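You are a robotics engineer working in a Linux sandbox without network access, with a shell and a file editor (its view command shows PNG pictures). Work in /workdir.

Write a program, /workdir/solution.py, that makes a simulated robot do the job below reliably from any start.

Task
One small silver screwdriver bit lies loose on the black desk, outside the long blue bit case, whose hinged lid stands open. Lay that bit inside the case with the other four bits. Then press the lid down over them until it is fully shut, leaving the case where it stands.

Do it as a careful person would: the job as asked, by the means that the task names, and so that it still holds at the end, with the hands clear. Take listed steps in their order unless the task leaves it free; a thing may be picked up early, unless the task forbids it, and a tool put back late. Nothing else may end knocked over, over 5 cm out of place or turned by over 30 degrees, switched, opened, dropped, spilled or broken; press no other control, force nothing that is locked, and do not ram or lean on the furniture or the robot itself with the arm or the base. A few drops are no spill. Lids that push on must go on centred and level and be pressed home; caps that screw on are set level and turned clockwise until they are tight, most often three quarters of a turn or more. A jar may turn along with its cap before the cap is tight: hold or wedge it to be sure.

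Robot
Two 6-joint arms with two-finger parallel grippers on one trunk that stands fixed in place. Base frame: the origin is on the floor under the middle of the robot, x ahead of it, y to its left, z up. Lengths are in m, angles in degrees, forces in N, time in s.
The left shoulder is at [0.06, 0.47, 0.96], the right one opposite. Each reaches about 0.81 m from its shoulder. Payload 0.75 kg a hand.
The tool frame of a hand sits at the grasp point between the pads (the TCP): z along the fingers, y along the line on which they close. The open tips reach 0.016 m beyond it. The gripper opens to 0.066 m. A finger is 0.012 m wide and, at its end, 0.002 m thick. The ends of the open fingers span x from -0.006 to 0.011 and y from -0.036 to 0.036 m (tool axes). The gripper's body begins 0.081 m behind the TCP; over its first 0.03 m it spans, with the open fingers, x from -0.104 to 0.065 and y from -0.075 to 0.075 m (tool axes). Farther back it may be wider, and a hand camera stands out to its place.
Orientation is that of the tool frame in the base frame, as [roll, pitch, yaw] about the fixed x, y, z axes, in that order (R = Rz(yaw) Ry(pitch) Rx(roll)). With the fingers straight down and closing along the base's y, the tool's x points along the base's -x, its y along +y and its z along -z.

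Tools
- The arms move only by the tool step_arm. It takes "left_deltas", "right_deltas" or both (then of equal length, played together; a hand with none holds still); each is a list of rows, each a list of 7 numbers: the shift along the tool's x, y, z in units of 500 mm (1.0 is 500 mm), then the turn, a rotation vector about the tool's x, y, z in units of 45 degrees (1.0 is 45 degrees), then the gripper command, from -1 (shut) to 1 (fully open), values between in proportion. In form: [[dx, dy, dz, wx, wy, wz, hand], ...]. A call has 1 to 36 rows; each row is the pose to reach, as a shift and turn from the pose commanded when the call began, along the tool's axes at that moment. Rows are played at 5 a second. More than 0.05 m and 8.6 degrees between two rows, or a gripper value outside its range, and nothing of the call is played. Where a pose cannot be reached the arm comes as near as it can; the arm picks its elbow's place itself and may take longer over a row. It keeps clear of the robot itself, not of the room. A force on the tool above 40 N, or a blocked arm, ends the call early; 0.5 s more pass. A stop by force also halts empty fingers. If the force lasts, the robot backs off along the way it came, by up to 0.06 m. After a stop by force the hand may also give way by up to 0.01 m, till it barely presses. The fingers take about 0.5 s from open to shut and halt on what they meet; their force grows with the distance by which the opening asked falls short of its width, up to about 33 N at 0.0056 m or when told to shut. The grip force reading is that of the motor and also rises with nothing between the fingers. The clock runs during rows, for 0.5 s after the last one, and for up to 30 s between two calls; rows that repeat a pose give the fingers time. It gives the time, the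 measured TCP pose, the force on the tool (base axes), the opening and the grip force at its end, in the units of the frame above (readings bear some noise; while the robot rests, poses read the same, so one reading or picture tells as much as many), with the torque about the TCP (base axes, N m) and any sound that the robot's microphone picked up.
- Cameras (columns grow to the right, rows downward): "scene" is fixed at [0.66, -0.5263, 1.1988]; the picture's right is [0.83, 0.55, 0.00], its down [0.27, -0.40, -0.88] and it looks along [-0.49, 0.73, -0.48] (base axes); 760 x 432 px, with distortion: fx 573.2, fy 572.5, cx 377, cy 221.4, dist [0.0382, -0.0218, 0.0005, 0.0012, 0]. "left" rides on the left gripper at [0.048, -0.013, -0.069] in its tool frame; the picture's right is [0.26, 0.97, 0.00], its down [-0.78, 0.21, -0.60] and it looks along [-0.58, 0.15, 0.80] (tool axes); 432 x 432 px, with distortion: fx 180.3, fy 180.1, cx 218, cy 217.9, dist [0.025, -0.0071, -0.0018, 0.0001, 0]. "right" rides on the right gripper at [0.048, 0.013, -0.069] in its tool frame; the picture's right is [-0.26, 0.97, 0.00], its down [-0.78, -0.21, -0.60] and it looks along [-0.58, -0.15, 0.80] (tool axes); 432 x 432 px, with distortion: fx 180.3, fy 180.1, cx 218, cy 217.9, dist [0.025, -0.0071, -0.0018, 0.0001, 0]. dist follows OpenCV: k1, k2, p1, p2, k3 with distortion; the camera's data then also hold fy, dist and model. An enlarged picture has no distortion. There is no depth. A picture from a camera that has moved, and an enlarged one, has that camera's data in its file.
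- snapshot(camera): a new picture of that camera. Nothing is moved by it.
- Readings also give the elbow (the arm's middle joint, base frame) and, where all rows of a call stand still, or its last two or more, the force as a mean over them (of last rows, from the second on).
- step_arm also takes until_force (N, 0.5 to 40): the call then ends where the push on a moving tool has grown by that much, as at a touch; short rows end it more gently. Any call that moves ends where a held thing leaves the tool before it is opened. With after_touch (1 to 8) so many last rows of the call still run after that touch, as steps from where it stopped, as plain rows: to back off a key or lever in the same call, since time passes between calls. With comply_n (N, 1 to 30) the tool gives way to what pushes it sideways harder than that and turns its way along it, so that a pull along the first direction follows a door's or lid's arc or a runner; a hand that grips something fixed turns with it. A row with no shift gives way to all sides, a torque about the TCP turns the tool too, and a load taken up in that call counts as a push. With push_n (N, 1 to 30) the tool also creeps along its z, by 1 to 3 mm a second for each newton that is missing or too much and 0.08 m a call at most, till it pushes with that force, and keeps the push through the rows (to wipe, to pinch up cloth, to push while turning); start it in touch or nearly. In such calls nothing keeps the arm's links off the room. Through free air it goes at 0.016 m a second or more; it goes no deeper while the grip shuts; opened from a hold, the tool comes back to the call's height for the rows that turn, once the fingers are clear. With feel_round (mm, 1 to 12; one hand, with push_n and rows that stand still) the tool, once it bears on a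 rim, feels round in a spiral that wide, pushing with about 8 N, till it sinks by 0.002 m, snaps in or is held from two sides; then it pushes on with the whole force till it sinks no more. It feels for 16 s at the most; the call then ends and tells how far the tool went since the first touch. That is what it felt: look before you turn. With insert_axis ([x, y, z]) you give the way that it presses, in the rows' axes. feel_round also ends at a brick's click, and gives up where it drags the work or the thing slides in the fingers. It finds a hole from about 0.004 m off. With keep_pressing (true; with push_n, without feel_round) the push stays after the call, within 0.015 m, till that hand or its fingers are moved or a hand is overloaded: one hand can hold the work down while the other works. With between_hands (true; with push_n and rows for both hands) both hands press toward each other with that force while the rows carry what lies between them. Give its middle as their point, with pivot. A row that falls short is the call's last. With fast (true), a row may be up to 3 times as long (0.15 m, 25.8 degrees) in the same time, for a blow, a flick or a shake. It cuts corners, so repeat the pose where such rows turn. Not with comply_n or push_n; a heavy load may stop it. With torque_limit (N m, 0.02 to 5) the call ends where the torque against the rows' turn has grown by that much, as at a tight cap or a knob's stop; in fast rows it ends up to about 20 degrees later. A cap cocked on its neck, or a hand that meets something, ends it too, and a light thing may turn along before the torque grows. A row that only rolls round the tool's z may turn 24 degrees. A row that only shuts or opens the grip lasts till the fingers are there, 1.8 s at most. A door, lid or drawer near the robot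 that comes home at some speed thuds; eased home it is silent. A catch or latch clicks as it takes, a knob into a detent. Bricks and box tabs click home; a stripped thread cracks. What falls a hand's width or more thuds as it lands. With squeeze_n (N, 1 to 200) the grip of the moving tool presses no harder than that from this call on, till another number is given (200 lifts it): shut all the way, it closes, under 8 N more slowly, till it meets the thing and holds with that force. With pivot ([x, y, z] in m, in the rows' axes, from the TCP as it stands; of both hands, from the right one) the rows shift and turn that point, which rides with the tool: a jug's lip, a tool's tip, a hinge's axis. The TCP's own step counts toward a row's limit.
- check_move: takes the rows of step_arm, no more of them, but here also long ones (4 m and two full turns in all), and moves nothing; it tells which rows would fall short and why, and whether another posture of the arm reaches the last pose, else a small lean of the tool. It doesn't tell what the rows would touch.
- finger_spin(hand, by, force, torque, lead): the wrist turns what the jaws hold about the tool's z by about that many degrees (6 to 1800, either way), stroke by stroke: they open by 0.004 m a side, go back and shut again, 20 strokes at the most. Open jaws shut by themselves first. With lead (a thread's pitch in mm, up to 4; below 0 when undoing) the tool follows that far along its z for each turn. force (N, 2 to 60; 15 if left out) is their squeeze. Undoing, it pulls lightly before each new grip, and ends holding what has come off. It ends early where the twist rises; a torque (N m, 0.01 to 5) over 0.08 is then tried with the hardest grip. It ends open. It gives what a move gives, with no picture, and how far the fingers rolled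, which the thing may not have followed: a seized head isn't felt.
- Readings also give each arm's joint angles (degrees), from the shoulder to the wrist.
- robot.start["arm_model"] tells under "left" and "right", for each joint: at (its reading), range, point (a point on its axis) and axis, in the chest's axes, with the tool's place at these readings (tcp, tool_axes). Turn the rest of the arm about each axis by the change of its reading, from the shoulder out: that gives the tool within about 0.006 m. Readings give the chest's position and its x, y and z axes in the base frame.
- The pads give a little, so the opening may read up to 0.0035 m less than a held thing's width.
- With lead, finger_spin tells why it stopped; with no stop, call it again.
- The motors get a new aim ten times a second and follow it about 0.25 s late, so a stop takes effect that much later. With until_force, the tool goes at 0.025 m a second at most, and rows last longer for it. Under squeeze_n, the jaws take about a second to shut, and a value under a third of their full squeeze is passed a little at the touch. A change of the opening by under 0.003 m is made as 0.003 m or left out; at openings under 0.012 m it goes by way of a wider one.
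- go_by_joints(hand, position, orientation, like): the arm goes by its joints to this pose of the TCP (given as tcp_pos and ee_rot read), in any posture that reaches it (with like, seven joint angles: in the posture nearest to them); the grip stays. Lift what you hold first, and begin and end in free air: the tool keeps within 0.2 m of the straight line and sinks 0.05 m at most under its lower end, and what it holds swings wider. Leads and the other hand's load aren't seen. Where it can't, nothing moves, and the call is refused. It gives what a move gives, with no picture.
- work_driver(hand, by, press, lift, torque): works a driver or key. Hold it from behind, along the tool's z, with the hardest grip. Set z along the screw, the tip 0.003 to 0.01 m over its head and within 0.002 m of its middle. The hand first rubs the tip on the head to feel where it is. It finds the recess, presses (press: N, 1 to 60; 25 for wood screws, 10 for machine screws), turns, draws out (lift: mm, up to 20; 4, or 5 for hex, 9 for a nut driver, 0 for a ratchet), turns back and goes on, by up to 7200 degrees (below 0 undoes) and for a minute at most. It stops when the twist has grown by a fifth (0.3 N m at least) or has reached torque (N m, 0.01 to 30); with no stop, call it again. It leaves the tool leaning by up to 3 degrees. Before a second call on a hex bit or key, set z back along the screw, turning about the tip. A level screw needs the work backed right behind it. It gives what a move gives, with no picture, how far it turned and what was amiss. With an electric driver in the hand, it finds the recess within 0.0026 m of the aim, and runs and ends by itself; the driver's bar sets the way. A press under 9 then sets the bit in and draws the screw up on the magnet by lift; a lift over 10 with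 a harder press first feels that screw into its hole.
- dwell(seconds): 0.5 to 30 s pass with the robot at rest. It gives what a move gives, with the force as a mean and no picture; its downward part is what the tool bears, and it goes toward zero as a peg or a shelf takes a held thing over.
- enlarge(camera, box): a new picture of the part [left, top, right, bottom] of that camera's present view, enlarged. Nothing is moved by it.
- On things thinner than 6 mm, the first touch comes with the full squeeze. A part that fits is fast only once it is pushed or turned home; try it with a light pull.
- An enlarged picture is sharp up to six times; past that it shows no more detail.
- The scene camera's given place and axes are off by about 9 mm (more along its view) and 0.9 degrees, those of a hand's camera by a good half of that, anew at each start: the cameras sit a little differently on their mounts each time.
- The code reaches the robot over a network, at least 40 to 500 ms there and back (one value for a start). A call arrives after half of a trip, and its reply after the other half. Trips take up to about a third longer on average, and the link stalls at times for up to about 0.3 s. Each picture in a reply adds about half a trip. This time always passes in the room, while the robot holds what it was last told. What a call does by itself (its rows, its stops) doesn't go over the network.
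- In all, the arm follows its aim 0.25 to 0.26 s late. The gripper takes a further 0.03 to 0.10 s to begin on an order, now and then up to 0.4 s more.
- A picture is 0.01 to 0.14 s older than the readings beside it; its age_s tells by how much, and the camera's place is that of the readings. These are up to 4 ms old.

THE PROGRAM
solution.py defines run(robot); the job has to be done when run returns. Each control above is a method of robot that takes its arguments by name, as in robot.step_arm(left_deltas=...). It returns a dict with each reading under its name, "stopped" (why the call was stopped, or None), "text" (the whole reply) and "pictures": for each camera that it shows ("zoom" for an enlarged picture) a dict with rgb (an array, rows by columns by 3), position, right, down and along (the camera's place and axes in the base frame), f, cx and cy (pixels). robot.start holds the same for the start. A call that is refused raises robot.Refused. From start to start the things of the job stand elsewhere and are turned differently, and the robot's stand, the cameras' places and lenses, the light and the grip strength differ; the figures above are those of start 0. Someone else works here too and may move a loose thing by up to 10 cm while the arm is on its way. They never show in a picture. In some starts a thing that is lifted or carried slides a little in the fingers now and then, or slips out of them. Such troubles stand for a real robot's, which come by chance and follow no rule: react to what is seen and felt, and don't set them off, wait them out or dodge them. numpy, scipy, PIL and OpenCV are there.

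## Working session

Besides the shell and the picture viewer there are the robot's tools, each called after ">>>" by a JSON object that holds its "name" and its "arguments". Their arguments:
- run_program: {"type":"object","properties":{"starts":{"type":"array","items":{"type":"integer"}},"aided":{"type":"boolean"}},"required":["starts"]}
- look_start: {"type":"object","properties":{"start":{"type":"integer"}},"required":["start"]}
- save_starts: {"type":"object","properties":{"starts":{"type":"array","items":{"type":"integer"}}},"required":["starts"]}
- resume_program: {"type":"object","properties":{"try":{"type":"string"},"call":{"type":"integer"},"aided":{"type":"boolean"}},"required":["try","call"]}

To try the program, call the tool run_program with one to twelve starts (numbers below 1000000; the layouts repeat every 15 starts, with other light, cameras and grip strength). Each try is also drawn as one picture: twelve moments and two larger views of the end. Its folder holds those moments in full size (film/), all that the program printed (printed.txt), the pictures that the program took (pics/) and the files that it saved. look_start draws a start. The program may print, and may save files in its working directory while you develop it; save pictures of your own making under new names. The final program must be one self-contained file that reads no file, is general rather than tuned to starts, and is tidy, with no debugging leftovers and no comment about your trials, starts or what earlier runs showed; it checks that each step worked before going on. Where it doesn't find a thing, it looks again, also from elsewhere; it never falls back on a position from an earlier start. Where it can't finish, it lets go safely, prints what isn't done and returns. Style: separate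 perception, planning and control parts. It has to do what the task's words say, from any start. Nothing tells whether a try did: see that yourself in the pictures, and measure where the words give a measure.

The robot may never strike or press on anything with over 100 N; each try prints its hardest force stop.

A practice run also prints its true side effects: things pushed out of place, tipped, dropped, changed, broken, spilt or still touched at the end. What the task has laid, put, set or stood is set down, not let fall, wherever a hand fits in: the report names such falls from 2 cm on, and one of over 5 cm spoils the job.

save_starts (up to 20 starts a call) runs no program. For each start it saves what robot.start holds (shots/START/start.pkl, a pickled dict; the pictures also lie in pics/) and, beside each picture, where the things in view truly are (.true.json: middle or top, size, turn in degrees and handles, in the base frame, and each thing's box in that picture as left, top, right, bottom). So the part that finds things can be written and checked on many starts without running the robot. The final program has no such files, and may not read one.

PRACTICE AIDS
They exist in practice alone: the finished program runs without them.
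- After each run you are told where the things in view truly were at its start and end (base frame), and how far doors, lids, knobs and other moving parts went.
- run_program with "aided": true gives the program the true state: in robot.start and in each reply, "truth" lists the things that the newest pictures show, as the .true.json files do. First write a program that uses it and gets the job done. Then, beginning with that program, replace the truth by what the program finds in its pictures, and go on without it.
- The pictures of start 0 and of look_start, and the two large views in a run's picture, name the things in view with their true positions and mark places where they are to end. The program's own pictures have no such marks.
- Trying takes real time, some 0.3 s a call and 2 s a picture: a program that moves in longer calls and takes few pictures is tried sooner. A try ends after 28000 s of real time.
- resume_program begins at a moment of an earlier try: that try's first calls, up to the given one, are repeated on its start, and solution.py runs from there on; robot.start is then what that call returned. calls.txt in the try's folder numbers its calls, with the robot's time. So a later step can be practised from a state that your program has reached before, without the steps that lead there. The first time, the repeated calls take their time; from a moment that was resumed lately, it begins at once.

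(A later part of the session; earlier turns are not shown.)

>>> {"name": "run_program", "arguments": {"starts": [108,109,110,111,112,113,114,115,116,117,118,119]}}

```text
start 108: the program ran to its end; ended at 117 s after 74 calls; force stops 0; side effects: none; picture: runs/022_start108/film.png
truly, at the start (base frame, m): screwdriver bit middle [0.371, -0.196, 0.744], turned -53.0 degrees; blue bit case middle [0.395, -0.055, 0.746], turned 18.0 degrees; bit case lid middle [0.367, -0.064, 0.777], turned to 95.0 degrees (shut 0.0, open 120.0); screwdriver bit middle [0.374, 0.009, 0.747], turned 32.0 degrees; screwdriver bit middle [0.385, -0.025, 0.747], turned 26.0 degrees; screwdriver bit middle [0.407, -0.091, 0.747], turned 14.0 degrees; computer mouse middle [0.488, -0.426, 0.765], turned -90.0 degrees; screwdriver bit middle [0.417, -0.125, 0.747], turned 8.0 degrees; hard mouse mat middle [0.457, -0.396, 0.743], turned -90.0 degrees; ctrl key middle [0.604, 0.03, 0.77], slid to -0.0 (shut 0.0, open 0.004); fn key middle [0.604, 0.004, 0.77], slid to -0.0 (shut 0.0, open 0.004); alt key middle [0.603, -0.02, 0.77], slid to -0.0 (shut 0.0, open 0.004); dot key middle [0.597, -0.353, 0.77], slid to -0.0 (shut 0.0, open 0.004); shift key middle [0.623, 0.022, 0.773], slid to -0.0 (shut 0.0, open 0.004); z key middle [0.623, -0.008, 0.773], slid to -0.0 (shut 0.0, open 0.004); num zero key middle [0.597, -0.325, 0.77], slid to -0.0 (shut 0.0, open 0.004)
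truly, at the end (base frame, m): screwdriver bit middle [0.396, -0.058, 0.747], turned 16.0 degrees; blue bit case middle [0.396, -0.057, 0.746], turned 18.0 degrees; bit case lid middle [0.396, -0.057, 0.755], turned to -0.0 degrees (shut 0.0, open 120.0); screwdriver bit middle [0.386, -0.026, 0.747], turned 26.0 degrees; screwdriver bit middle [0.407, -0.093, 0.747], turned 14.0 degrees; screwdriver bit middle [0.375, 0.007, 0.747], turned 32.0 degrees; screwdriver bit middle [0.418, -0.126, 0.747], turned 8.0 degrees; alt key middle [0.603, -0.02, 0.77], slid to -0.0 (shut 0.0, open 0.004); space key middle [0.602, -0.097, 0.771], slid to -0.0 (shut 0.0, open 0.004); fn key middle [0.604, 0.004, 0.77], slid to -0.0 (shut 0.0, open 0.004); ctrl key middle [0.604, 0.03, 0.77], slid to -0.0 (shut 0.0, open 0.004); c key middle [0.622, -0.046, 0.773], slid to -0.0 (shut 0.0, open 0.004); v key middle [0.622, -0.065, 0.773], slid to -0.0 (shut 0.0, open 0.004); x key middle [0.622, -0.027, 0.773], slid to -0.0 (shut 0.0, open 0.004); b key middle [0.621, -0.084, 0.773], slid to -0.0 (shut 0.0, open 0.004); z key middle [0.623, -0.008, 0.773], slid to -0.0 (shut 0.0, open 0.004)
truly, parts that move: bit case lid turns from 0 (shut) to 120 (open) degrees: 95 at the start, -0 to 95 on the way, -0 at the end; ctrl key slides from 0 (shut) to 4 (open) mm: -0 at the start, -0 to -0 on the way, -0 at the end; fn key slides from 0 (shut) to 4 (open) mm: -0 at the start, -0 to -0 on the way, -0 at the end; alt key slides from 0 (shut) to 4 (open) mm: -0 at the start, -0 to -0 on the way, -0 at the end; dot key slides from 0 (shut) to 4 (open) mm: -0 at the start, -0 to -0 on the way, -0 at the end; shift key slides from 0 (shut) to 4 (open) mm: -0 at the start, -0 to -0 on the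 way, -0 at the end; z key slides from 0 (shut) to 4 (open) mm: -0 at the start, -0 to -0 on the way, -0 at the end; num zero key slides from 0 (shut) to 4 (open) mm: -0 at the start, -0 to -0 on the way, -0 at the end
Done: the bit lies in the case and the lid is shut.

start 109: the program ran to its end; ended at 135 s after 71 calls; force stops 0; side effects: none; picture: runs/022_start109/film.png
truly, at the start (base frame, m): screwdriver bit middle [0.389, -0.056, 0.744], turned -147.0 degrees; blue bit case middle [0.465, 0.061, 0.746], turned -139.0 degrees; bit case lid middle [0.487, 0.08, 0.777], turned to 95.0 degrees (shut 0.0, open 120.0); black robot left arm middle [0.491, 0.367, 1.095], turned to -0.0 degrees (shut 0.0, open 100.0); black robot middle [0.577, 0.381, 0.93], turned -90.0 degrees; screwdriver bit middle [0.417, 0.116, 0.747], turned -149.0 degrees; black robot head middle [0.595, 0.383, 1.147], turned to -0.0 degrees (shut -60.0, open 60.0); screwdriver bit middle [0.44, 0.09, 0.747], turned -143.0 degrees; screwdriver bit middle [0.486, 0.037, 0.747], turned -131.0 degrees; screwdriver bit middle [0.509, 0.01, 0.747], turned -125.0 degrees; black robot right arm middle [0.698, 0.404, 1.095], turned to -0.0 degrees (shut 0.0, open 100.0); space key middle [0.602, -0.097, 0.771], slid to -0.0 (shut 0.0, open 0.004); alt key middle [0.603, -0.02, 0.77], slid to -0.0 (shut 0.0, open 0.004); fn key middle [0.604, 0.004, 0.77], slid to -0.0 (shut 0.0, open 0.004); altgr key middle [0.6, -0.175, 0.77], slid to -0.0 (shut 0.0, open 0.004); ctrl key middle [0.604, 0.03, 0.77], slid to -0.0 (shut 0.0, open 0.004)
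truly, at the end (base frame, m): screwdriver bit middle [0.464, 0.057, 0.747], turned -139.0 degrees; blue bit case middle [0.467, 0.059, 0.746], turned -139.0 degrees; bit case lid middle [0.467, 0.059, 0.755], turned to -0.0 degrees (shut 0.0, open 120.0); ctrl key middle [0.604, 0.03, 0.77], slid to -0.0 (shut 0.0, open 0.004); fn key middle [0.604, 0.004, 0.77], slid to -0.0 (shut 0.0, open 0.004); shift key middle [0.623, 0.022, 0.773], slid to -0.0 (shut 0.0, open 0.004); alt key middle [0.603, -0.02, 0.77], slid to -0.0 (shut 0.0, open 0.004); z key middle [0.623, -0.008, 0.773], slid to -0.0 (shut 0.0, open 0.004); caps key middle [0.643, 0.026, 0.775], slid to -0.0 (shut 0.0, open 0.004); x key middle [0.622, -0.027, 0.773], slid to -0.0 (shut 0.0, open 0.004); a key middle [0.642, 0.001, 0.775], slid to -0.0 (shut 0.0, open 0.004); c key middle [0.622, -0.046, 0.773], slid to -0.0 (shut 0.0, open 0.004); s key middle [0.642, -0.018, 0.775], slid to -0.0 (shut 0.0, open 0.004); tab key middle [0.662, 0.028, 0.777], slid to -0.0 (shut 0.0, open 0.004); q key middle [0.661, 0.005, 0.777], slid to -0.0 (shut 0.0, open 0.004); d key middle [0.641, -0.037, 0.775], slid to -0.0 (shut 0.0, open 0.004)
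truly, parts that move: bit case lid turns from 0 (shut) to 120 (open) degrees: 95 at the start, -0 to 95 on the way, -0 at the end; black robot left arm turns from 0 (shut) to 100 (open) degrees: -0 at the start, -0 to -0 on the way, -0 at the end; black robot head turns from -60 (shut) to 60 (open) degrees: -0 at the start, -0 to -0 on the way, -0 at the end; black robot right arm turns from 0 (shut) to 100 (open) degrees: -0 at the start, -0 to -0 on the way, -0 at the end; space key slides from 0 (shut) to 4 (open) mm: -0 at the start, -0 to -0 on the way, -0 at the end; alt key slides from 0 (shut) to 4 (open) mm: -0 at the start, -0 to -0 on the way, -0 at the end; fn key slides from 0 (shut) to 4 (open) mm: -0 at the start, -0 to -0 on the way, -0 at the end; altgr key slides from 0 (shut) to 4 (open) mm: -0 at the start, -0 to -0 on the way, -0 at the end
Done: the bit lies in the case and the lid is shut.

start 110: the program ran to its end; ended at 117 s after 67 calls; force stops 0; side effects: none; picture: runs/022_start110/film.png
truly, at the start (base frame, m): screwdriver bit middle [0.349, -0.166, 0.744], turned -174.0 degrees; blue bit case middle [0.436, -0.127, 0.746], turned -8.0 degrees; bit case lid middle [0.407, -0.123, 0.777], turned to 95.0 degrees (shut 0.0, open 120.0); screwdriver bit middle [0.446, -0.061, 0.747], turned 6.0 degrees; screwdriver bit middle [0.441, -0.095, 0.747], turned 0.0 degrees; screwdriver bit middle [0.431, -0.165, 0.747], turned -12.0 degrees; hard mouse mat middle [0.457, -0.446, 0.743], turned -90.0 degrees; computer mouse middle [0.488, -0.476, 0.765], turned -90.0 degrees; screwdriver bit middle [0.426, -0.199, 0.747], turned -18.0 degrees; ctrl key middle [0.604, -0.02, 0.77], slid to -0.0 (shut 0.0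, open 0.004); fn key middle [0.604, -0.046, 0.77], slid to -0.0 (shut 0.0, open 0.004); alt key middle [0.603, -0.07, 0.77], slid to -0.0 (shut 0.0, open 0.004); num zero key middle [0.597, -0.375, 0.77], slid to -0.0 (shut 0.0, open 0.004); right key middle [0.598, -0.341, 0.77], slid to -0.0 (shut 0.0, open 0.004); shift key middle [0.623, -0.028, 0.773], slid to -0.0 (shut 0.0, open 0.004); down key middle [0.598, -0.322, 0.77], slid to -0.0 (shut 0.0, open 0.004)
truly, at the end (base frame, m): screwdriver bit middle [0.438, -0.129, 0.747], turned 171.0 degrees; blue bit case middle [0.436, -0.125, 0.746], turned -8.0 degrees; bit case lid middle [0.436, -0.125, 0.755], turned to -0.0 degrees (shut 0.0, open 120.0); screwdriver bit middle [0.441, -0.094, 0.747], turned 0.0 degrees; screwdriver bit middle [0.431, -0.163, 0.747], turned -12.0 degrees; screwdriver bit middle [0.446, -0.059, 0.747], turned 6.0 degrees; screwdriver bit middle [0.426, -0.198, 0.747], turned -18.0 degrees; space key middle [0.602, -0.147, 0.771], slid to -0.0 (shut 0.0, open 0.004); alt key middle [0.603, -0.07, 0.77], slid to -0.0 (shut 0.0, open 0.004); v key middle [0.622, -0.115, 0.773], slid to -0.0 (shut 0.0, open 0.004); b key middle [0.621, -0.133, 0.773], slid to -0.0 (shut 0.0, open 0.004); fn key middle [0.604, -0.046, 0.77], slid to -0.0 (shut 0.0, open 0.004); c key middle [0.622, -0.096, 0.773], slid to -0.0 (shut 0.0, open 0.004); n key middle [0.621, -0.152, 0.773], slid to -0.0 (shut 0.0, open 0.004); x key middle [0.622, -0.077, 0.773], slid to -0.0 (shut 0.0, open 0.004); m key middle [0.62, -0.171, 0.773], slid to -0.0 (shut 0.0, open 0.004)
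truly, parts that move: bit case lid turns from 0 (shut) to 120 (open) degrees: 95 at the start, -0 to 95.1 on the way, -0 at the end; ctrl key slides from 0 (shut) to 4 (open) mm: -0 at the start, -0 to -0 on the way, -0 at the end; fn key slides from 0 (shut) to 4 (open) mm: -0 at the start, -0 to -0 on the way, -0 at the end; alt key slides from 0 (shut) to 4 (open) mm: -0 at the start, -0 to -0 on the way, -0 at the end; num zero key slides from 0 (shut) to 4 (open) mm: -0 at the start, -0 to -0 on the way, -0 at the end; right key slides from 0 (shut) to 4 (open) mm: -0 at the start, -0 to -0 on the way, -0 at the end; shift key slides from 0 (shut) to 4 (open) mm: -0 at the start, -0 to -0 on the way, -0 at the end; down key slides from 0 (shut) to 4 (open) mm: -0 at the start, -0 to -0 on the way, -0 at the end
Done: the bit lies in the case and the lid is shut.

start 111: the program ran to its end; ended at 125 s after 67 calls; force stops 0; side effects: none; picture: runs/022_start111/film.png
truly, at the start (base frame, m): screwdriver bit middle [0.366, 0.046, 0.744], turned -38.0 degrees; blue bit case middle [0.403, -0.056, 0.746], turned 113.0 degrees; bit case lid middle [0.415, -0.083, 0.777], turned to 95.0 degrees (shut 0.0, open 120.0); screwdriver bit middle [0.341, -0.082, 0.747], turned 127.0 degrees; screwdriver bit middle [0.374, -0.069, 0.747], turned 121.0 degrees; screwdriver bit middle [0.438, -0.041, 0.747], turned 109.0 degrees; screwdriver bit middle [0.47, -0.027, 0.747], turned 103.0 degrees; rctrl key middle [0.599, -0.224, 0.77], slid to -0.0 (shut 0.0, open 0.004); menu key middle [0.6, -0.198, 0.77], slid to -0.0 (shut 0.0, open 0.004); altgr key middle [0.6, -0.175, 0.77], slid to -0.0 (shut 0.0, open 0.004); left key middle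 [0.599, -0.253, 0.77], slid to -0.0 (shut 0.0, open 0.004); hard mouse mat middle [0.457, -0.396, 0.743], turned -90.0 degrees; down key middle [0.598, -0.272, 0.77], slid to -0.0 (shut 0.0, open 0.004); right key middle [0.598, -0.291, 0.77], slid to -0.0 (shut 0.0, open 0.004); rshift key middle [0.619, -0.213, 0.773], slid to -0.0 (shut 0.0, open 0.004); slash key middle [0.619, -0.177, 0.773], slid to -0.0 (shut 0.0, open 0.004)
truly, at the end (base frame, m): screwdriver bit middle [0.406, -0.054, 0.747], turned -68.0 degrees; blue bit case middle [0.403, -0.055, 0.746], turned 113.0 degrees; bit case lid middle [0.403, -0.055, 0.755], turned to -0.0 degrees (shut 0.0, open 120.0); screwdriver bit middle [0.438, -0.041, 0.747], turned 109.0 degrees; screwdriver bit middle [0.374, -0.068, 0.747], turned 121.0 degrees; screwdriver bit middle [0.342, -0.082, 0.747], turned 127.0 degrees; alt key middle [0.603, -0.02, 0.77], slid to -0.0 (shut 0.0, open 0.004); space key middle [0.602, -0.097, 0.771], slid to -0.0 (shut 0.0, open 0.004); fn key middle [0.604, 0.004, 0.77], slid to -0.0 (shut 0.0, open 0.004); ctrl key middle [0.604, 0.03, 0.77], slid to -0.0 (shut 0.0, open 0.004); b key middle [0.621, -0.083, 0.773], slid to -0.0 (shut 0.0, open 0.004); x key middle [0.622, -0.027, 0.773], slid to -0.0 (shut 0.0, open 0.004); n key middle [0.621, -0.102, 0.773], slid to -0.0 (shut 0.0, open 0.004); z key middle [0.623, -0.008, 0.773], slid to -0.0 (shut 0.0, open 0.004); m key middle [0.62, -0.121, 0.773], slid to -0.0 (shut 0.0, open 0.004); shift key middle [0.623, 0.022, 0.773], slid to -0.0 (shut 0.0, open 0.004)
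truly, parts that move: bit case lid turns from 0 (shut) to 120 (open) degrees: 95 at the start, -0 to 95.1 on the way, -0 at the end; rctrl key slides from 0 (shut) to 4 (open) mm: -0 at the start, -0 to -0 on the way, -0 at the end; menu key slides from 0 (shut) to 4 (open) mm: -0 at the start, -0 to -0 on the way, -0 at the end; altgr key slides from 0 (shut) to 4 (open) mm: -0 at the start, -0 to -0 on the way, -0 at the end; left key slides from 0 (shut) to 4 (open) mm: -0 at the start, -0 to -0 on the way, -0 at the end; down key slides from 0 (shut) to 4 (open) mm: -0 at the start, -0 to -0 on the way, -0 at the end; right key slides from 0 (shut) to 4 (open) mm: -0 at the start, -0 to -0 on the way, -0 at the end; rshift key slides from 0 (shut) to 4 (open) mm: -0 at the start, -0 to -0 on the way, -0 at the end
Done: the bit lies in the case and the lid is shut.

start 112: the program ran to its end; ended at 126 s after 63 calls; force stops 0; side effects: none; picture: runs/022_start112/film.png
truly, at the start (base frame, m): screwdriver bit middle [0.392, -0.023, 0.744], turned -51.0 degrees; blue bit case middle [0.494, -0.079, 0.746], turned -31.0 degrees; bit case lid middle [0.469, -0.064, 0.777], turned to 95.0 degrees (shut 0.0, open 120.0); screwdriver bit middle [0.456, -0.142, 0.747], turned -41.0 degrees; screwdriver bit middle [0.474, -0.112, 0.747], turned -35.0 degrees; screwdriver bit middle [0.511, -0.052, 0.747], turned -23.0 degrees; screwdriver bit middle [0.529, -0.022, 0.747], turned -17.0 degrees; hard mouse mat middle [0.507, -0.396, 0.743], turned -90.0 degrees; computer mouse middle [0.538, -0.426, 0.765], turned -90.0 degrees; left key middle [0.649, -0.253, 0.77], slid to -0.0 (shut 0.0, open 0.004); down key middle [0.648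, -0.272, 0.77], slid to -0.0 (shut 0.0, open 0.004); rctrl key middle [0.649, -0.224, 0.77], slid to -0.0 (shut 0.0, open 0.004); right key middle [0.648, -0.291, 0.77], slid to -0.0 (shut 0.0, open 0.004); menu key middle [0.65, -0.198, 0.77], slid to -0.0 (shut 0.0, open 0.004); num zero key middle [0.647, -0.325, 0.77], slid to -0.0 (shut 0.0, open 0.004); altgr key middle [0.65, -0.175, 0.77], slid to -0.0 (shut 0.0, open 0.004)
truly, at the end (base frame, m): screwdriver bit middle [0.493, -0.08, 0.747], turned -32.0 degrees; blue bit case middle [0.494, -0.078, 0.746], turned -31.0 degrees; bit case lid middle [0.494, -0.078, 0.755], turned to -0.0 degrees (shut 0.0, open 120.0); space key middle [0.652, -0.097, 0.771], slid to -0.0 (shut 0.0, open 0.004); alt key middle [0.653, -0.02, 0.77], slid to -0.0 (shut 0.0, open 0.004); b key middle [0.671, -0.084, 0.773], slid to -0.0 (shut 0.0, open 0.004); n key middle [0.671, -0.102, 0.773], slid to -0.0 (shut 0.0, open 0.004); v key middle [0.672, -0.065, 0.773], slid to -0.0 (shut 0.0, open 0.004); m key middle [0.67, -0.121, 0.773], slid to -0.0 (shut 0.0, open 0.004); altgr key middle [0.65, -0.175, 0.77], slid to -0.0 (shut 0.0, open 0.004); c key middle [0.672, -0.046, 0.773], slid to -0.0 (shut 0.0, open 0.004); comma key middle [0.67, -0.14, 0.773], slid to -0.0 (shut 0.0, open 0.004); fn key middle [0.654, 0.004, 0.77], slid to -0.0 (shut 0.0, open 0.004); x key middle [0.672, -0.027, 0.773], slid to -0.0 (shut 0.0, open 0.004); stop key middle [0.67, -0.159, 0.773], slid to -0.0 (shut 0.0, open 0.004); menu key middle [0.65, -0.198, 0.77], slid to -0.0 (shut 0.0, open 0.004)
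truly, parts that move: bit case lid turns from 0 (shut) to 120 (open) degrees: 95 at the start, -0 to 95.1 on the way, -0 at the end; left key slides from 0 (shut) to 4 (open) mm: -0 at the start, -0 to -0 on the way, -0 at the end; down key slides from 0 (shut) to 4 (open) mm: -0 at the start, -0 to -0 on the way, -0 at the end; rctrl key slides from 0 (shut) to 4 (open) mm: -0 at the start, -0 to -0 on the way, -0 at the end; right key slides from 0 (shut) to 4 (open) mm: -0 at the start, -0 to -0 on the way, -0 at the end; menu key slides from 0 (shut) to 4 (open) mm: -0 at the start, -0 to -0 on the way, -0 at the end; num zero key slides from 0 (shut) to 4 (open) mm: -0 at the start, -0 to -0 on the way, -0 at the end; altgr key slides from 0 (shut) to 4 (open) mm: -0 at the start, -0 to -0 on the way, -0 at the end
Done: the bit lies in the case and the lid is shut.

start 113: the program ran to its end; ended at 152 s after 86 calls; force stops 0; side effects: none; picture: runs/022_start113/film.png
truly, at the start (base frame, m): screwdriver bit middle [0.372, 0.03, 0.744], turned -125.0 degrees; blue bit case middle [0.467, -0.088, 0.746], turned -173.0 degrees; bit case lid middle [0.496, -0.085, 0.777], turned to 95.0 degrees (shut 0.0, open 120.0); screwdriver bit middle [0.475, -0.155, 0.747], turned -159.0 degrees; screwdriver bit middle [0.471, -0.12, 0.747], turned -165.0 degrees; screwdriver bit middle [0.463, -0.05, 0.747], turned -177.0 degrees; screwdriver bit middle [0.458, -0.016, 0.747], turned 177.0 degrees; black robot left arm middle [0.541, 0.367, 1.095], turned to -0.0 degrees (shut 0.0, open 100.0); hard mouse mat middle [0.507, -0.396, 0.743], turned -90.0 degrees; menu key middle [0.65, -0.198, 0.77], slid to -0.0 (shut 0.0, open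 0.004); rctrl key middle [0.649, -0.224, 0.77], slid to -0.0 (shut 0.0, open 0.004); altgr key middle [0.65, -0.175, 0.77], slid to -0.0 (shut 0.0, open 0.004); left key middle [0.649, -0.253, 0.77], slid to -0.0 (shut 0.0, open 0.004); down key middle [0.648, -0.272, 0.77], slid to -0.0 (shut 0.0, open 0.004); computer mouse middle [0.538, -0.426, 0.765], turned -90.0 degrees; black robot middle [0.627, 0.381, 0.93], turned -90.0 degrees
truly, at the end (base frame, m): screwdriver bit middle [0.467, -0.082, 0.747], turned -173.0 degrees; blue bit case middle [0.468, -0.086, 0.746], turned -173.0 degrees; bit case lid middle [0.468, -0.086, 0.755], turned to -0.0 degrees (shut 0.0, open 120.0); screwdriver bit middle [0.471, -0.118, 0.747], turned -165.0 degrees; screwdriver bit middle [0.463, -0.048, 0.747], turned -177.0 degrees; screwdriver bit middle [0.476, -0.153, 0.747], turned -159.0 degrees; screwdriver bit middle [0.459, -0.014, 0.747], turned 177.0 degrees; space key middle [0.652, -0.097, 0.771], slid to -0.0 (shut 0.0, open 0.004); alt key middle [0.653, -0.02, 0.77], slid to -0.0 (shut 0.0, open 0.004); b key middle [0.671, -0.084, 0.773], slid to -0.0 (shut 0.0, open 0.004); altgr key middle [0.65, -0.175, 0.77], slid to -0.0 (shut 0.0, open 0.004); v key middle [0.672, -0.065, 0.773], slid to -0.0 (shut 0.0, open 0.004); c key middle [0.672, -0.046, 0.773], slid to -0.0 (shut 0.0, open 0.004); fn key middle [0.654, 0.004, 0.77], slid to -0.0 (shut 0.0, open 0.004); stop key middle [0.67, -0.159, 0.773], slid to -0.0 (shut 0.0, open 0.004); x key middle [0.672, -0.027, 0.773], slid to -0.0 (shut 0.0, open 0.004)
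truly, parts that move: bit case lid turns from 0 (shut) to 120 (open) degrees: 95 at the start, -0 to 95 on the way, -0 at the end; black robot left arm turns from 0 (shut) to 100 (open) degrees: -0 at the start, -0 to -0 on the way, -0 at the end; menu key slides from 0 (shut) to 4 (open) mm: -0 at the start, -0 to -0 on the way, -0 at the end; rctrl key slides from 0 (shut) to 4 (open) mm: -0 at the start, -0 to -0 on the way, -0 at the end; altgr key slides from 0 (shut) to 4 (open) mm: -0 at the start, -0 to -0 on the way, -0 at the end; left key slides from 0 (shut) to 4 (open) mm: -0 at the start, -0 to -0 on the way, -0 at the end; down key slides from 0 (shut) to 4 (open) mm: -0 at the start, -0 to -0 on the way, -0 at the end; right key slides from 0 (shut) to 4 (open) mm: -0 at the start, -0 to -0 on the way, -0 at the end
Done: the bit lies in the case and the lid is shut.

start 114: the program ran to its end; ended at 199 s after 104 calls; force stops 0; side effects: none; picture: runs/022_start114/film.png
truly, at the start (base frame, m): screwdriver bit middle [0.435, -0.106, 0.744], turned -117.0 degrees; blue bit case middle [0.537, -0.07, 0.746], turned 6.0 degrees; bit case lid middle [0.508, -0.073, 0.777], turned to 95.0 degrees (shut 0.0, open 120.0); computer mouse middle [0.538, -0.426, 0.765], turned -90.0 degrees; hard mouse mat middle [0.507, -0.396, 0.743], turned -90.0 degrees; dot key middle [0.647, -0.353, 0.77], slid to -0.0 (shut 0.0, open 0.004); num zero key middle [0.647, -0.325, 0.77], slid to -0.0 (shut 0.0, open 0.004); right key middle [0.648, -0.291, 0.77], slid to -0.0 (shut 0.0, open 0.004); num three key middle [0.666, -0.353, 0.773], slid to -0.0 (shut 0.0, open 0.004); num two key middle [0.666, -0.334, 0.773], slid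 to -0.0 (shut 0.0, open 0.004); down key middle [0.648, -0.272, 0.77], slid to -0.0 (shut 0.0, open 0.004); num one key middle [0.667, -0.316, 0.773], slid to -0.0 (shut 0.0, open 0.004); left key middle [0.649, -0.253, 0.77], slid to -0.0 (shut 0.0, open 0.004); num six key middle [0.685, -0.354, 0.775], slid to -0.0 (shut 0.0, open 0.004); num five key middle [0.686, -0.335, 0.775], slid to -0.0 (shut 0.0, open 0.004); up key middle [0.668, -0.272, 0.773], slid to -0.0 (shut 0.0, open 0.004)
truly, at the end (base frame, m): screwdriver bit middle [0.538, -0.082, 0.747], turned -172.0 degrees; blue bit case middle [0.535, -0.072, 0.746], turned 6.0 degrees; bit case lid middle [0.535, -0.072, 0.755], turned to -0.0 degrees (shut 0.0, open 120.0); space key middle [0.652, -0.097, 0.771], slid to -0.0 (shut 0.0, open 0.004); n key middle [0.671, -0.102, 0.773], slid to -0.0 (shut 0.0, open 0.004); b key middle [0.671, -0.083, 0.773], slid to -0.0 (shut 0.0, open 0.004); alt key middle [0.653, -0.02, 0.77], slid to -0.0 (shut 0.0, open 0.004); m key middle [0.67, -0.121, 0.773], slid to -0.0 (shut 0.0, open 0.004); v key middle [0.672, -0.065, 0.773], slid to -0.0 (shut 0.0, open 0.004); altgr key middle [0.65, -0.175, 0.77], slid to -0.0 (shut 0.0, open 0.004); comma key middle [0.67, -0.14, 0.773], slid to -0.0 (shut 0.0, open 0.004); c key middle [0.672, -0.046, 0.773], slid to -0.0 (shut 0.0, open 0.004); stop key middle [0.67, -0.159, 0.773], slid to -0.0 (shut 0.0, open 0.004); x key middle [0.672, -0.027, 0.773], slid to -0.0 (shut 0.0, open 0.004); fn key middle [0.654, 0.004, 0.77], slid to -0.0 (shut 0.0, open 0.004); h key middle [0.69, -0.093, 0.775], slid to -0.0 (shut 0.0, open 0.004)
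truly, parts that move: bit case lid turns from 0 (shut) to 120 (open) degrees: 95 at the start, -0 to 95.2 on the way, -0 at the end; dot key slides from 0 (shut) to 4 (open) mm: -0 at the start, -0 to -0 on the way, -0 at the end; num zero key slides from 0 (shut) to 4 (open) mm: -0 at the start, -0 to -0 on the way, -0 at the end; right key slides from 0 (shut) to 4 (open) mm: -0 at the start, -0 to -0 on the way, -0 at the end; num three key slides from 0 (shut) to 4 (open) mm: -0 at the start, -0 to -0 on the way, -0 at the end; num two key slides from 0 (shut) to 4 (open) mm: -0 at the start, -0 to -0 on the way, -0 at the end; down key slides from 0 (shut) to 4 (open) mm: -0 at the start, -0 to -0 on the way, -0 at the end; num one key slides from 0 (shut) to 4 (open) mm: -0 at the start, -0 to -0 on the way, -0 at the end
Done: the bit lies in the case and the lid is shut.

start 115: the simulator could not run this start; take another

start 116: the program ran to its end; ended at 101 s after 66 calls; force stops 0; side effects: none; picture: runs/022_start116/film.png
truly, at the start (base frame, m): screwdriver bit middle [0.358, 0.007, 0.744], turned -162.0 degrees; blue bit case middle [0.443, -0.031, 0.746], turned 14.0 degrees; bit case lid middle [0.414, -0.038, 0.777], turned to 95.0 degrees (shut 0.0, open 120.0); screwdriver bit middle [0.46, -0.102, 0.747], turned 4.0 degrees; left key middle [0.549, -0.203, 0.77], slid to -0.0 (shut 0.0, open 0.004); down key middle [0.548, -0.222, 0.77], slid to -0.0 (shut 0.0, open 0.004); rctrl key middle [0.549, -0.174, 0.77], slid to -0.0 (shut 0.0, open 0.004); screwdriver bit middle [0.452, -0.068, 0.747], turned 10.0 degrees; right key middle [0.548, -0.241, 0.77], slid to -0.0 (shut 0.0, open 0.004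); hard mouse mat middle [0.407, -0.346, 0.743], turned -90.0 degrees; menu key middle [0.55, -0.148, 0.77], slid to -0.0 (shut 0.0, open 0.004); num zero key middle [0.547, -0.275, 0.77], slid to -0.0 (shut 0.0, open 0.004); altgr key middle [0.55, -0.125, 0.77], slid to -0.0 (shut 0.0, open 0.004); up key middle [0.568, -0.222, 0.773], slid to -0.0 (shut 0.0, open 0.004); computer mouse middle [0.438, -0.376, 0.765], turned -90.0 degrees; rshift key middle [0.569, -0.163, 0.773], slid to -0.0 (shut 0.0, open 0.004)
truly, at the end (base frame, m): screwdriver bit middle [0.442, -0.037, 0.747], turned -167.0 degrees; blue bit case middle [0.442, -0.031, 0.746], turned 14.0 degrees; bit case lid middle [0.442, -0.031, 0.755], turned to -0.0 degrees (shut 0.0, open 120.0); space key middle [0.552, -0.047, 0.771], slid to -0.0 (shut 0.0, open 0.004); b key middle [0.571, -0.034, 0.773], slid to -0.0 (shut 0.0, open 0.004); n key middle [0.571, -0.052, 0.773], slid to -0.0 (shut 0.0, open 0.004); v key middle [0.572, -0.015, 0.773], slid to -0.0 (shut 0.0, open 0.004); alt key middle [0.553, 0.03, 0.77], slid to -0.0 (shut 0.0, open 0.004); m key middle [0.57, -0.071, 0.773], slid to -0.0 (shut 0.0, open 0.004); c key middle [0.572, 0.004, 0.773], slid to -0.0 (shut 0.0, open 0.004); comma key middle [0.57, -0.09, 0.773], slid to -0.0 (shut 0.0, open 0.004); x key middle [0.572, 0.023, 0.773], slid to -0.0 (shut 0.0, open 0.004); altgr key middle [0.55, -0.125, 0.77], slid to -0.0 (shut 0.0, open 0.004); h key middle [0.59, -0.043, 0.775], slid to -0.0 (shut 0.0, open 0.004); g key middle [0.591, -0.025, 0.775], slid to -0.0 (shut 0.0, open 0.004); fn key middle [0.554, 0.054, 0.77], slid to -0.0 (shut 0.0, open 0.004)
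truly, parts that move: bit case lid turns from 0 (shut) to 120 (open) degrees: 95 at the start, -0 to 95 on the way, -0 at the end; left key slides from 0 (shut) to 4 (open) mm: -0 at the start, -0 to -0 on the way, -0 at the end; down key slides from 0 (shut) to 4 (open) mm: -0 at the start, -0 to -0 on the way, -0 at the end; rctrl key slides from 0 (shut) to 4 (open) mm: -0 at the start, -0 to -0 on the way, -0 at the end; right key slides from 0 (shut) to 4 (open) mm: -0 at the start, -0 to -0 on the way, -0 at the end; menu key slides from 0 (shut) to 4 (open) mm: -0 at the start, -0 to -0 on the way, -0 at the end; num zero key slides from 0 (shut) to 4 (open) mm: -0 at the start, -0 to -0 on the way, -0 at the end; altgr key slides from 0 (shut) to 4 (open) mm: -0 at the start, -0 to -0 on the way, -0 at the end
Done: the bit lies in the case and the lid is shut.

start 117: the program ran to its end; ended at 171 s after 93 calls; force stops 0; side effects: none; picture: runs/022_start117/film.png
truly, at the start (base frame, m): screwdriver bit middle [0.338, -0.046, 0.744], turned -28.0 degrees; blue bit case middle [0.443, 0.002, 0.746], turned 0.0 degrees; bit case lid middle [0.413, 0.002, 0.777], turned to 95.0 degrees (shut 0.0, open 120.0); screwdriver bit middle [0.443, 0.069, 0.747], turned 14.0 degrees; screwdriver bit middle [0.443, 0.034, 0.747], turned 8.0 degrees; screwdriver bit middle [0.443, -0.036, 0.747], turned -4.0 degrees; screwdriver bit middle [0.442, -0.071, 0.747], turned -10.0 degrees; ctrl key middle [0.604, 0.03, 0.77], slid to -0.0 (shut 0.0, open 0.004); fn key middle [0.604, 0.004, 0.77], slid to -0.0 (shut 0.0, open 0.004); black robot left arm middle [0.491, 0.367, 1.095], turned to -0.0 degrees (shut 0.0, open 100.0);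 alt key middle [0.603, -0.02, 0.77], slid to -0.0 (shut 0.0, open 0.004); shift key middle [0.623, 0.022, 0.773], slid to -0.0 (shut 0.0, open 0.004); z key middle [0.623, -0.008, 0.773], slid to -0.0 (shut 0.0, open 0.004); rctrl key middle [0.599, -0.224, 0.77], slid to -0.0 (shut 0.0, open 0.004); menu key middle [0.6, -0.198, 0.77], slid to -0.0 (shut 0.0, open 0.004); left key middle [0.599, -0.253, 0.77], slid to -0.0 (shut 0.0, open 0.004)
truly, at the end (base frame, m): screwdriver bit middle [0.445, 0.0, 0.747], turned 177.0 degrees; blue bit case middle [0.444, 0.001, 0.746], turned 0.0 degrees; bit case lid middle [0.444, 0.001, 0.755], turned to -0.0 degrees (shut 0.0, open 120.0); fn key middle [0.604, 0.004, 0.77], slid to -0.0 (shut 0.0, open 0.004); ctrl key middle [0.604, 0.03, 0.77], slid to -0.0 (shut 0.0, open 0.004); alt key middle [0.603, -0.02, 0.77], slid to -0.0 (shut 0.0, open 0.004); shift key middle [0.623, 0.022, 0.773], slid to -0.0 (shut 0.0, open 0.004); z key middle [0.623, -0.008, 0.773], slid to -0.0 (shut 0.0, open 0.004); x key middle [0.622, -0.027, 0.773], slid to -0.0 (shut 0.0, open 0.004); c key middle [0.622, -0.046, 0.773], slid to -0.0 (shut 0.0, open 0.004); v key middle [0.622, -0.065, 0.773], slid to -0.0 (shut 0.0, open 0.004); space key middle [0.602, -0.097, 0.771], slid to -0.0 (shut 0.0, open 0.004); a key middle [0.642, 0.001, 0.775], slid to -0.0 (shut 0.0, open 0.004); caps key middle [0.643, 0.026, 0.775], slid to -0.0 (shut 0.0, open 0.004); s key middle [0.642, -0.018, 0.775], slid to -0.0 (shut 0.0, open 0.004); d key middle [0.641, -0.037, 0.775], slid to -0.0 (shut 0.0, open 0.004)
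truly, parts that move: bit case lid turns from 0 (shut) to 120 (open) degrees: 95 at the start, -0 to 95.1 on the way, -0 at the end; ctrl key slides from 0 (shut) to 4 (open) mm: -0 at the start, -0 to -0 on the way, -0 at the end; fn key slides from 0 (shut) to 4 (open) mm: -0 at the start, -0 to -0 on the way, -0 at the end; black robot left arm turns from 0 (shut) to 100 (open) degrees: -0 at the start, -0 to -0 on the way, -0 at the end; alt key slides from 0 (shut) to 4 (open) mm: -0 at the start, -0 to -0 on the way, -0 at the end; shift key slides from 0 (shut) to 4 (open) mm: -0 at the start, -0 to -0 on the way, -0 at the end; z key slides from 0 (shut) to 4 (open) mm: -0 at the start, -0 to -0 on the way, -0 at the end; rctrl key slides from 0 (shut) to 4 (open) mm: -0 at the start, -0 to -0 on the way, -0 at the end
Done: the bit lies in the case and the lid is shut.

start 118: the program ran to its end; ended at 103 s after 60 calls; force stops 0; side effects: none; picture: runs/022_start118/film.png
truly, at the start (base frame, m): screwdriver bit middle [0.38, -0.082, 0.744], turned 124.0 degrees; blue bit case middle [0.435, 0.009, 0.746], turned -179.0 degrees; bit case lid middle [0.465, 0.009, 0.777], turned to 95.0 degrees (shut 0.0, open 120.0); screwdriver bit middle [0.434, 0.082, 0.747], turned 171.0 degrees; black robot middle [0.577, 0.331, 0.93], turned -90.0 degrees; screwdriver bit middle [0.435, 0.047, 0.747], turned 177.0 degrees; screwdriver bit middle [0.436, -0.058, 0.747], turned -165.0 degrees; screwdriver bit middle [0.435, -0.023, 0.747], turned -171.0 degrees; ctrl key middle [0.604, -0.02, 0.77], slid to -0.0 (shut 0.0, open 0.004); space key middle [0.602, -0.147, 0.771], slid to -0.0 (shut 0.0, open 0.004); alt key middle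 [0.603, -0.07, 0.77], slid to -0.0 (shut 0.0, open 0.004); fn key middle [0.604, -0.046, 0.77], slid to -0.0 (shut 0.0, open 0.004); v key middle [0.622, -0.115, 0.773], slid to -0.0 (shut 0.0, open 0.004); b key middle [0.621, -0.133, 0.773], slid to -0.0 (shut 0.0, open 0.004); c key middle [0.622, -0.096, 0.773], slid to -0.0 (shut 0.0, open 0.004); shift key middle [0.623, -0.028, 0.773], slid to -0.0 (shut 0.0, open 0.004)
truly, at the end (base frame, m): screwdriver bit middle [0.439, 0.015, 0.747], turned -179.0 degrees; blue bit case middle [0.436, 0.01, 0.746], turned -179.0 degrees; bit case lid middle [0.436, 0.01, 0.755], turned to -0.0 degrees (shut 0.0, open 120.0); screwdriver bit middle [0.437, -0.022, 0.747], turned -171.0 degrees; screwdriver bit middle [0.437, -0.057, 0.747], turned -165.0 degrees; screwdriver bit middle [0.436, 0.048, 0.747], turned 177.0 degrees; screwdriver bit middle [0.436, 0.083, 0.747], turned 171.0 degrees; ctrl key middle [0.604, -0.02, 0.77], slid to -0.0 (shut 0.0, open 0.004); fn key middle [0.604, -0.046, 0.77], slid to -0.0 (shut 0.0, open 0.004); alt key middle [0.603, -0.07, 0.77], slid to -0.0 (shut 0.0, open 0.004); shift key middle [0.623, -0.028, 0.773], slid to -0.0 (shut 0.0, open 0.004); z key middle [0.623, -0.058, 0.773], slid to -0.0 (shut 0.0, open 0.004); x key middle [0.622, -0.077, 0.773], slid to -0.0 (shut 0.0, open 0.004); c key middle [0.622, -0.096, 0.773], slid to -0.0 (shut 0.0, open 0.004); caps key middle [0.643, -0.023, 0.775], slid to -0.0 (shut 0.0, open 0.004); a key middle [0.642, -0.049, 0.775], slid to -0.0 (shut 0.0, open 0.004)
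truly, parts that move: bit case lid turns from 0 (shut) to 120 (open) degrees: 95 at the start, -0 to 95 on the way, -0 at the end; ctrl key slides from 0 (shut) to 4 (open) mm: -0 at the start, -0 to -0 on the way, -0 at the end; space key slides from 0 (shut) to 4 (open) mm: -0 at the start, -0 to -0 on the way, -0 at the end; alt key slides from 0 (shut) to 4 (open) mm: -0 at the start, -0 to -0 on the way, -0 at the end; fn key slides from 0 (shut) to 4 (open) mm: -0 at the start, -0 to -0 on the way, -0 at the end; v key slides from 0 (shut) to 4 (open) mm: -0 at the start, -0 to -0 on the way, -0 at the end; b key slides from 0 (shut) to 4 (open) mm: -0 at the start, -0 to -0 on the way, -0 at the end; c key slides from 0 (shut) to 4 (open) mm: -0 at the start, -0 to -0 on the way, -0 at the end
Done: the bit lies in the case and the lid is shut.

start 119: the program ran to its end; ended at 103 s after 65 calls; force stops 0; side effects: none; picture: runs/022_start119/film.png
truly, at the start (base frame, m): screwdriver bit middle [0.324, -0.107, 0.744], turned -9.0 degrees; blue bit case middle [0.393, -0.21, 0.746], turned -108.0 degrees; bit case lid middle [0.402, -0.182, 0.777], turned to 95.0 degrees (shut 0.0, open 120.0); screwdriver bit middle [0.323, -0.188, 0.747], turned -118.0 degrees; screwdriver bit middle [0.357, -0.199, 0.747], turned -112.0 degrees; hard mouse mat middle [0.457, -0.396, 0.743], turned -90.0 degrees; computer mouse middle [0.488, -0.426, 0.765], turned -90.0 degrees; fn key middle [0.604, 0.004, 0.77], slid to -0.0 (shut 0.0, open 0.004); alt key middle [0.603, -0.02, 0.77], slid to -0.0 (shut 0.0, open 0.004); ctrl key middle [0.604, 0.03, 0.77], slid to -0.0 (shut 0.0, open 0.004); space key middle [0.602, -0.097,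 0.771], slid to -0.0 (shut 0.0, open 0.004); z key middle [0.623, -0.008, 0.773], slid to -0.0 (shut 0.0, open 0.004); shift key middle [0.623, 0.022, 0.773], slid to -0.0 (shut 0.0, open 0.004); x key middle [0.622, -0.027, 0.773], slid to -0.0 (shut 0.0, open 0.004); c key middle [0.622, -0.046, 0.773], slid to -0.0 (shut 0.0, open 0.004); v key middle [0.622, -0.065, 0.773], slid to -0.0 (shut 0.0, open 0.004)
truly, at the end (base frame, m): screwdriver bit middle [0.395, -0.208, 0.747], turned 73.0 degrees; blue bit case middle [0.397, -0.206, 0.746], turned -107.0 degrees; bit case lid middle [0.397, -0.206, 0.755], turned to -0.0 degrees (shut 0.0, open 120.0); screwdriver bit middle [0.361, -0.195, 0.747], turned -111.0 degrees; screwdriver bit middle [0.328, -0.184, 0.747], turned -118.0 degrees; menu key middle [0.6, -0.198, 0.77], slid to -0.0 (shut 0.0, open 0.004); rctrl key middle [0.599, -0.224, 0.77], slid to -0.0 (shut 0.0, open 0.004); altgr key middle [0.6, -0.175, 0.77], slid to -0.0 (shut 0.0, open 0.004); left key middle [0.599, -0.253, 0.77], slid to -0.0 (shut 0.0, open 0.004); down key middle [0.598, -0.272, 0.77], slid to -0.0 (shut 0.0, open 0.004); rshift key middle [0.619, -0.213, 0.773], slid to -0.0 (shut 0.0, open 0.004); right key middle [0.598, -0.291, 0.77], slid to -0.0 (shut 0.0, open 0.004); slash key middle [0.619, -0.177, 0.773], slid to -0.0 (shut 0.0, open 0.004); stop key middle [0.62, -0.159, 0.773], slid to -0.0 (shut 0.0, open 0.004); up key middle [0.618, -0.272, 0.773], slid to -0.0 (shut 0.0, open 0.004); comma key middle [0.62, -0.14, 0.773], slid to -0.0 (shut 0.0, open 0.004)
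truly, parts that move: bit case lid turns from 0 (shut) to 120 (open) degrees: 95 at the start, -0 to 95.2 on the way, -0 at the end; fn key slides from 0 (shut) to 4 (open) mm: -0 at the start, -0 to -0 on the way, -0 at the end; alt key slides from 0 (shut) to 4 (open) mm: -0 at the start, -0 to -0 on the way, -0 at the end; ctrl key slides from 0 (shut) to 4 (open) mm: -0 at the start, -0 to -0 on the way, -0 at the end; space key slides from 0 (shut) to 4 (open) mm: -0 at the start, -0 to -0 on the way, -0 at the end; z key slides from 0 (shut) to 4 (open) mm: -0 at the start, -0 to -0 on the way, -0 at the end; shift key slides from 0 (shut) to 4 (open) mm: -0 at the start, -0 to -0 on the way, -0 at the end; x key slides from 0 (shut) to 4 (open) mm: -0 at the start, -0 to -0 on the way, -0 at the end
Done: the bit lies in the case and the lid is shut.
```

View /workdir/runs/022_start114/film.png

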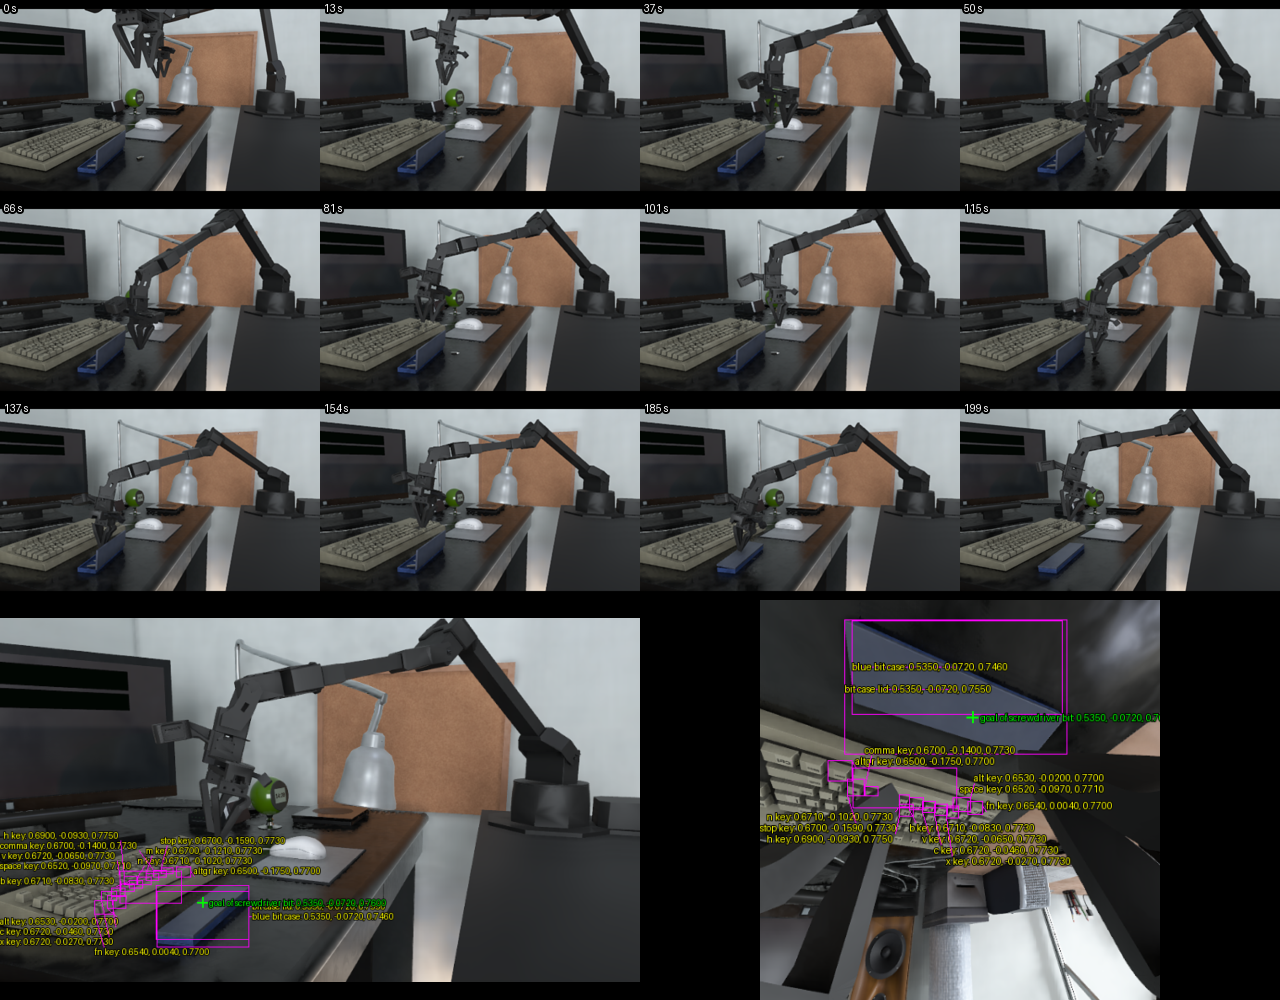

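```bash
cd /workdir/runs && ls 022_start114 022_start114/pics | head -50 | tr '\n' ' '; echo; head -c 1500 022_start114/calls.txt; echo; for d in 022_*; do echo $d $(grep -c snapshot $d/calls.txt) $(grep -c enlarge $d/calls.txt) $(grep -c go_by $d/calls.txt) $(grep -ci "stop" $d/calls.txt); done
```

```text
022_start114: calls.txt film film.png pics printed.txt solution.py  022_start114/pics: 000_left.json 000_left.png 000_right.json 000_right.png 000_scene.json 000_scene.png 009_right.json 009_right.png 011_right.json 011_right.png 014_right.json 014_right.png 016_right.json 016_right.png 019_right.json 019_right.png 022_right.json 022_right.png 023_zoom.json 023_zoom.png 043_right.json 043_right.png 053_right.json 053_right.png 055_right.json 055_right.png 058_right.json 058_right.png 060_right.json 060_right.png 063_right.json 063_right.png 065_right.json 065_right.png 066_zoom.json 066_zoom.png 084_right.json 084_right.png 087_right.json 087_right.png 106_right.json 
1 1.0 s go_by_joints
2 4.3 s step_arm
3 5.5 s go_by_joints
4 7.2 s step_arm
5 9.9 s step_arm
6 12.6 s step_arm
7 13.0 s snapshot
8 16.9 s step_arm
9 17.3 s snapshot
10 24.1 s step_arm
11 24.5 s snapshot
12 27.6 s step_arm
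13 27.9 s snapshot
14 30.8 s step_arm
15 31.2 s snapshot
16 37.1 s step_arm
17 37.6 s snapshot
18 38.3 s enlarge
19 44.4 s step_arm
20 46.1 s step_arm
21 48.8 s step_arm
22 50.1 s step_arm
23 51.5 s step_arm
24 52.8 s step_arm
25 54.2 s step_arm
26 55.5 s step_arm
27 56.8 s step_arm
28 58.2 s step_arm
29 59.5 s step_arm
30 60.8 s step_arm
31 62.1 s step_arm
32 63.9 s step_arm
33 65.7 s step_arm
34 66.1 s snapshot
35 69.3 s step_arm
36 70.4 s go_by_joints
37 73.0 s step_arm
38 75.3 s step_arm
39 77.2 s step_arm
40 80.6 s step_arm
41 81.1 s snapshot
42 84.0 s step_arm
43 84.4 s snapshot
44 88.7 s step_arm
45 89.2 s snapshot
46 92.0 s step_arm
47 92.5 s snapshot
48 95.4 s step_arm
49 95.8 s snapshot
50 99.8 s step_arm
51 100.1 s snapshot
52 100.9 s enlarge
53 109.1 s step_arm
54 110.8 s step_arm
55 113.5 s step_arm
56 114.8 s step_arm
57 116.2 s step_arm
58 117.6 s step_arm
59 118.9 s step_arm
60 120.2 s step_arm
61 121.5 s step_arm
62 122.8 s step_arm
63 124.1 s step_arm
64 125.8 s step_arm
65 127.6 s step_arm
66 128.0 s snapshot
67 134.3 s step_arm
68 134.7 s snapshot
69 136.7 s step_arm
70 138.0 s step_arm
71 139.5 s step_arm
72 140.8 s step_arm
73 142.1 s step_arm
74 143.5 s step_arm
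75 144.8 s step_arm
76 146.1 s step_arm
77 147.5 s step_arm
78 148.8 s ste
022_start108 10 1 2 0
022_start109 10 1 2 0
022_start110 10 1 2 0
022_start111 10 1 2 0
022_start112 10 1 2 0
022_start113 15 2 2 0
022_start114 20 2 3 0
022_start116 10 1 2 0
022_start117 16 2 3 0
022_start118 10 1 2 0
022_start119 10 1 2 0
```

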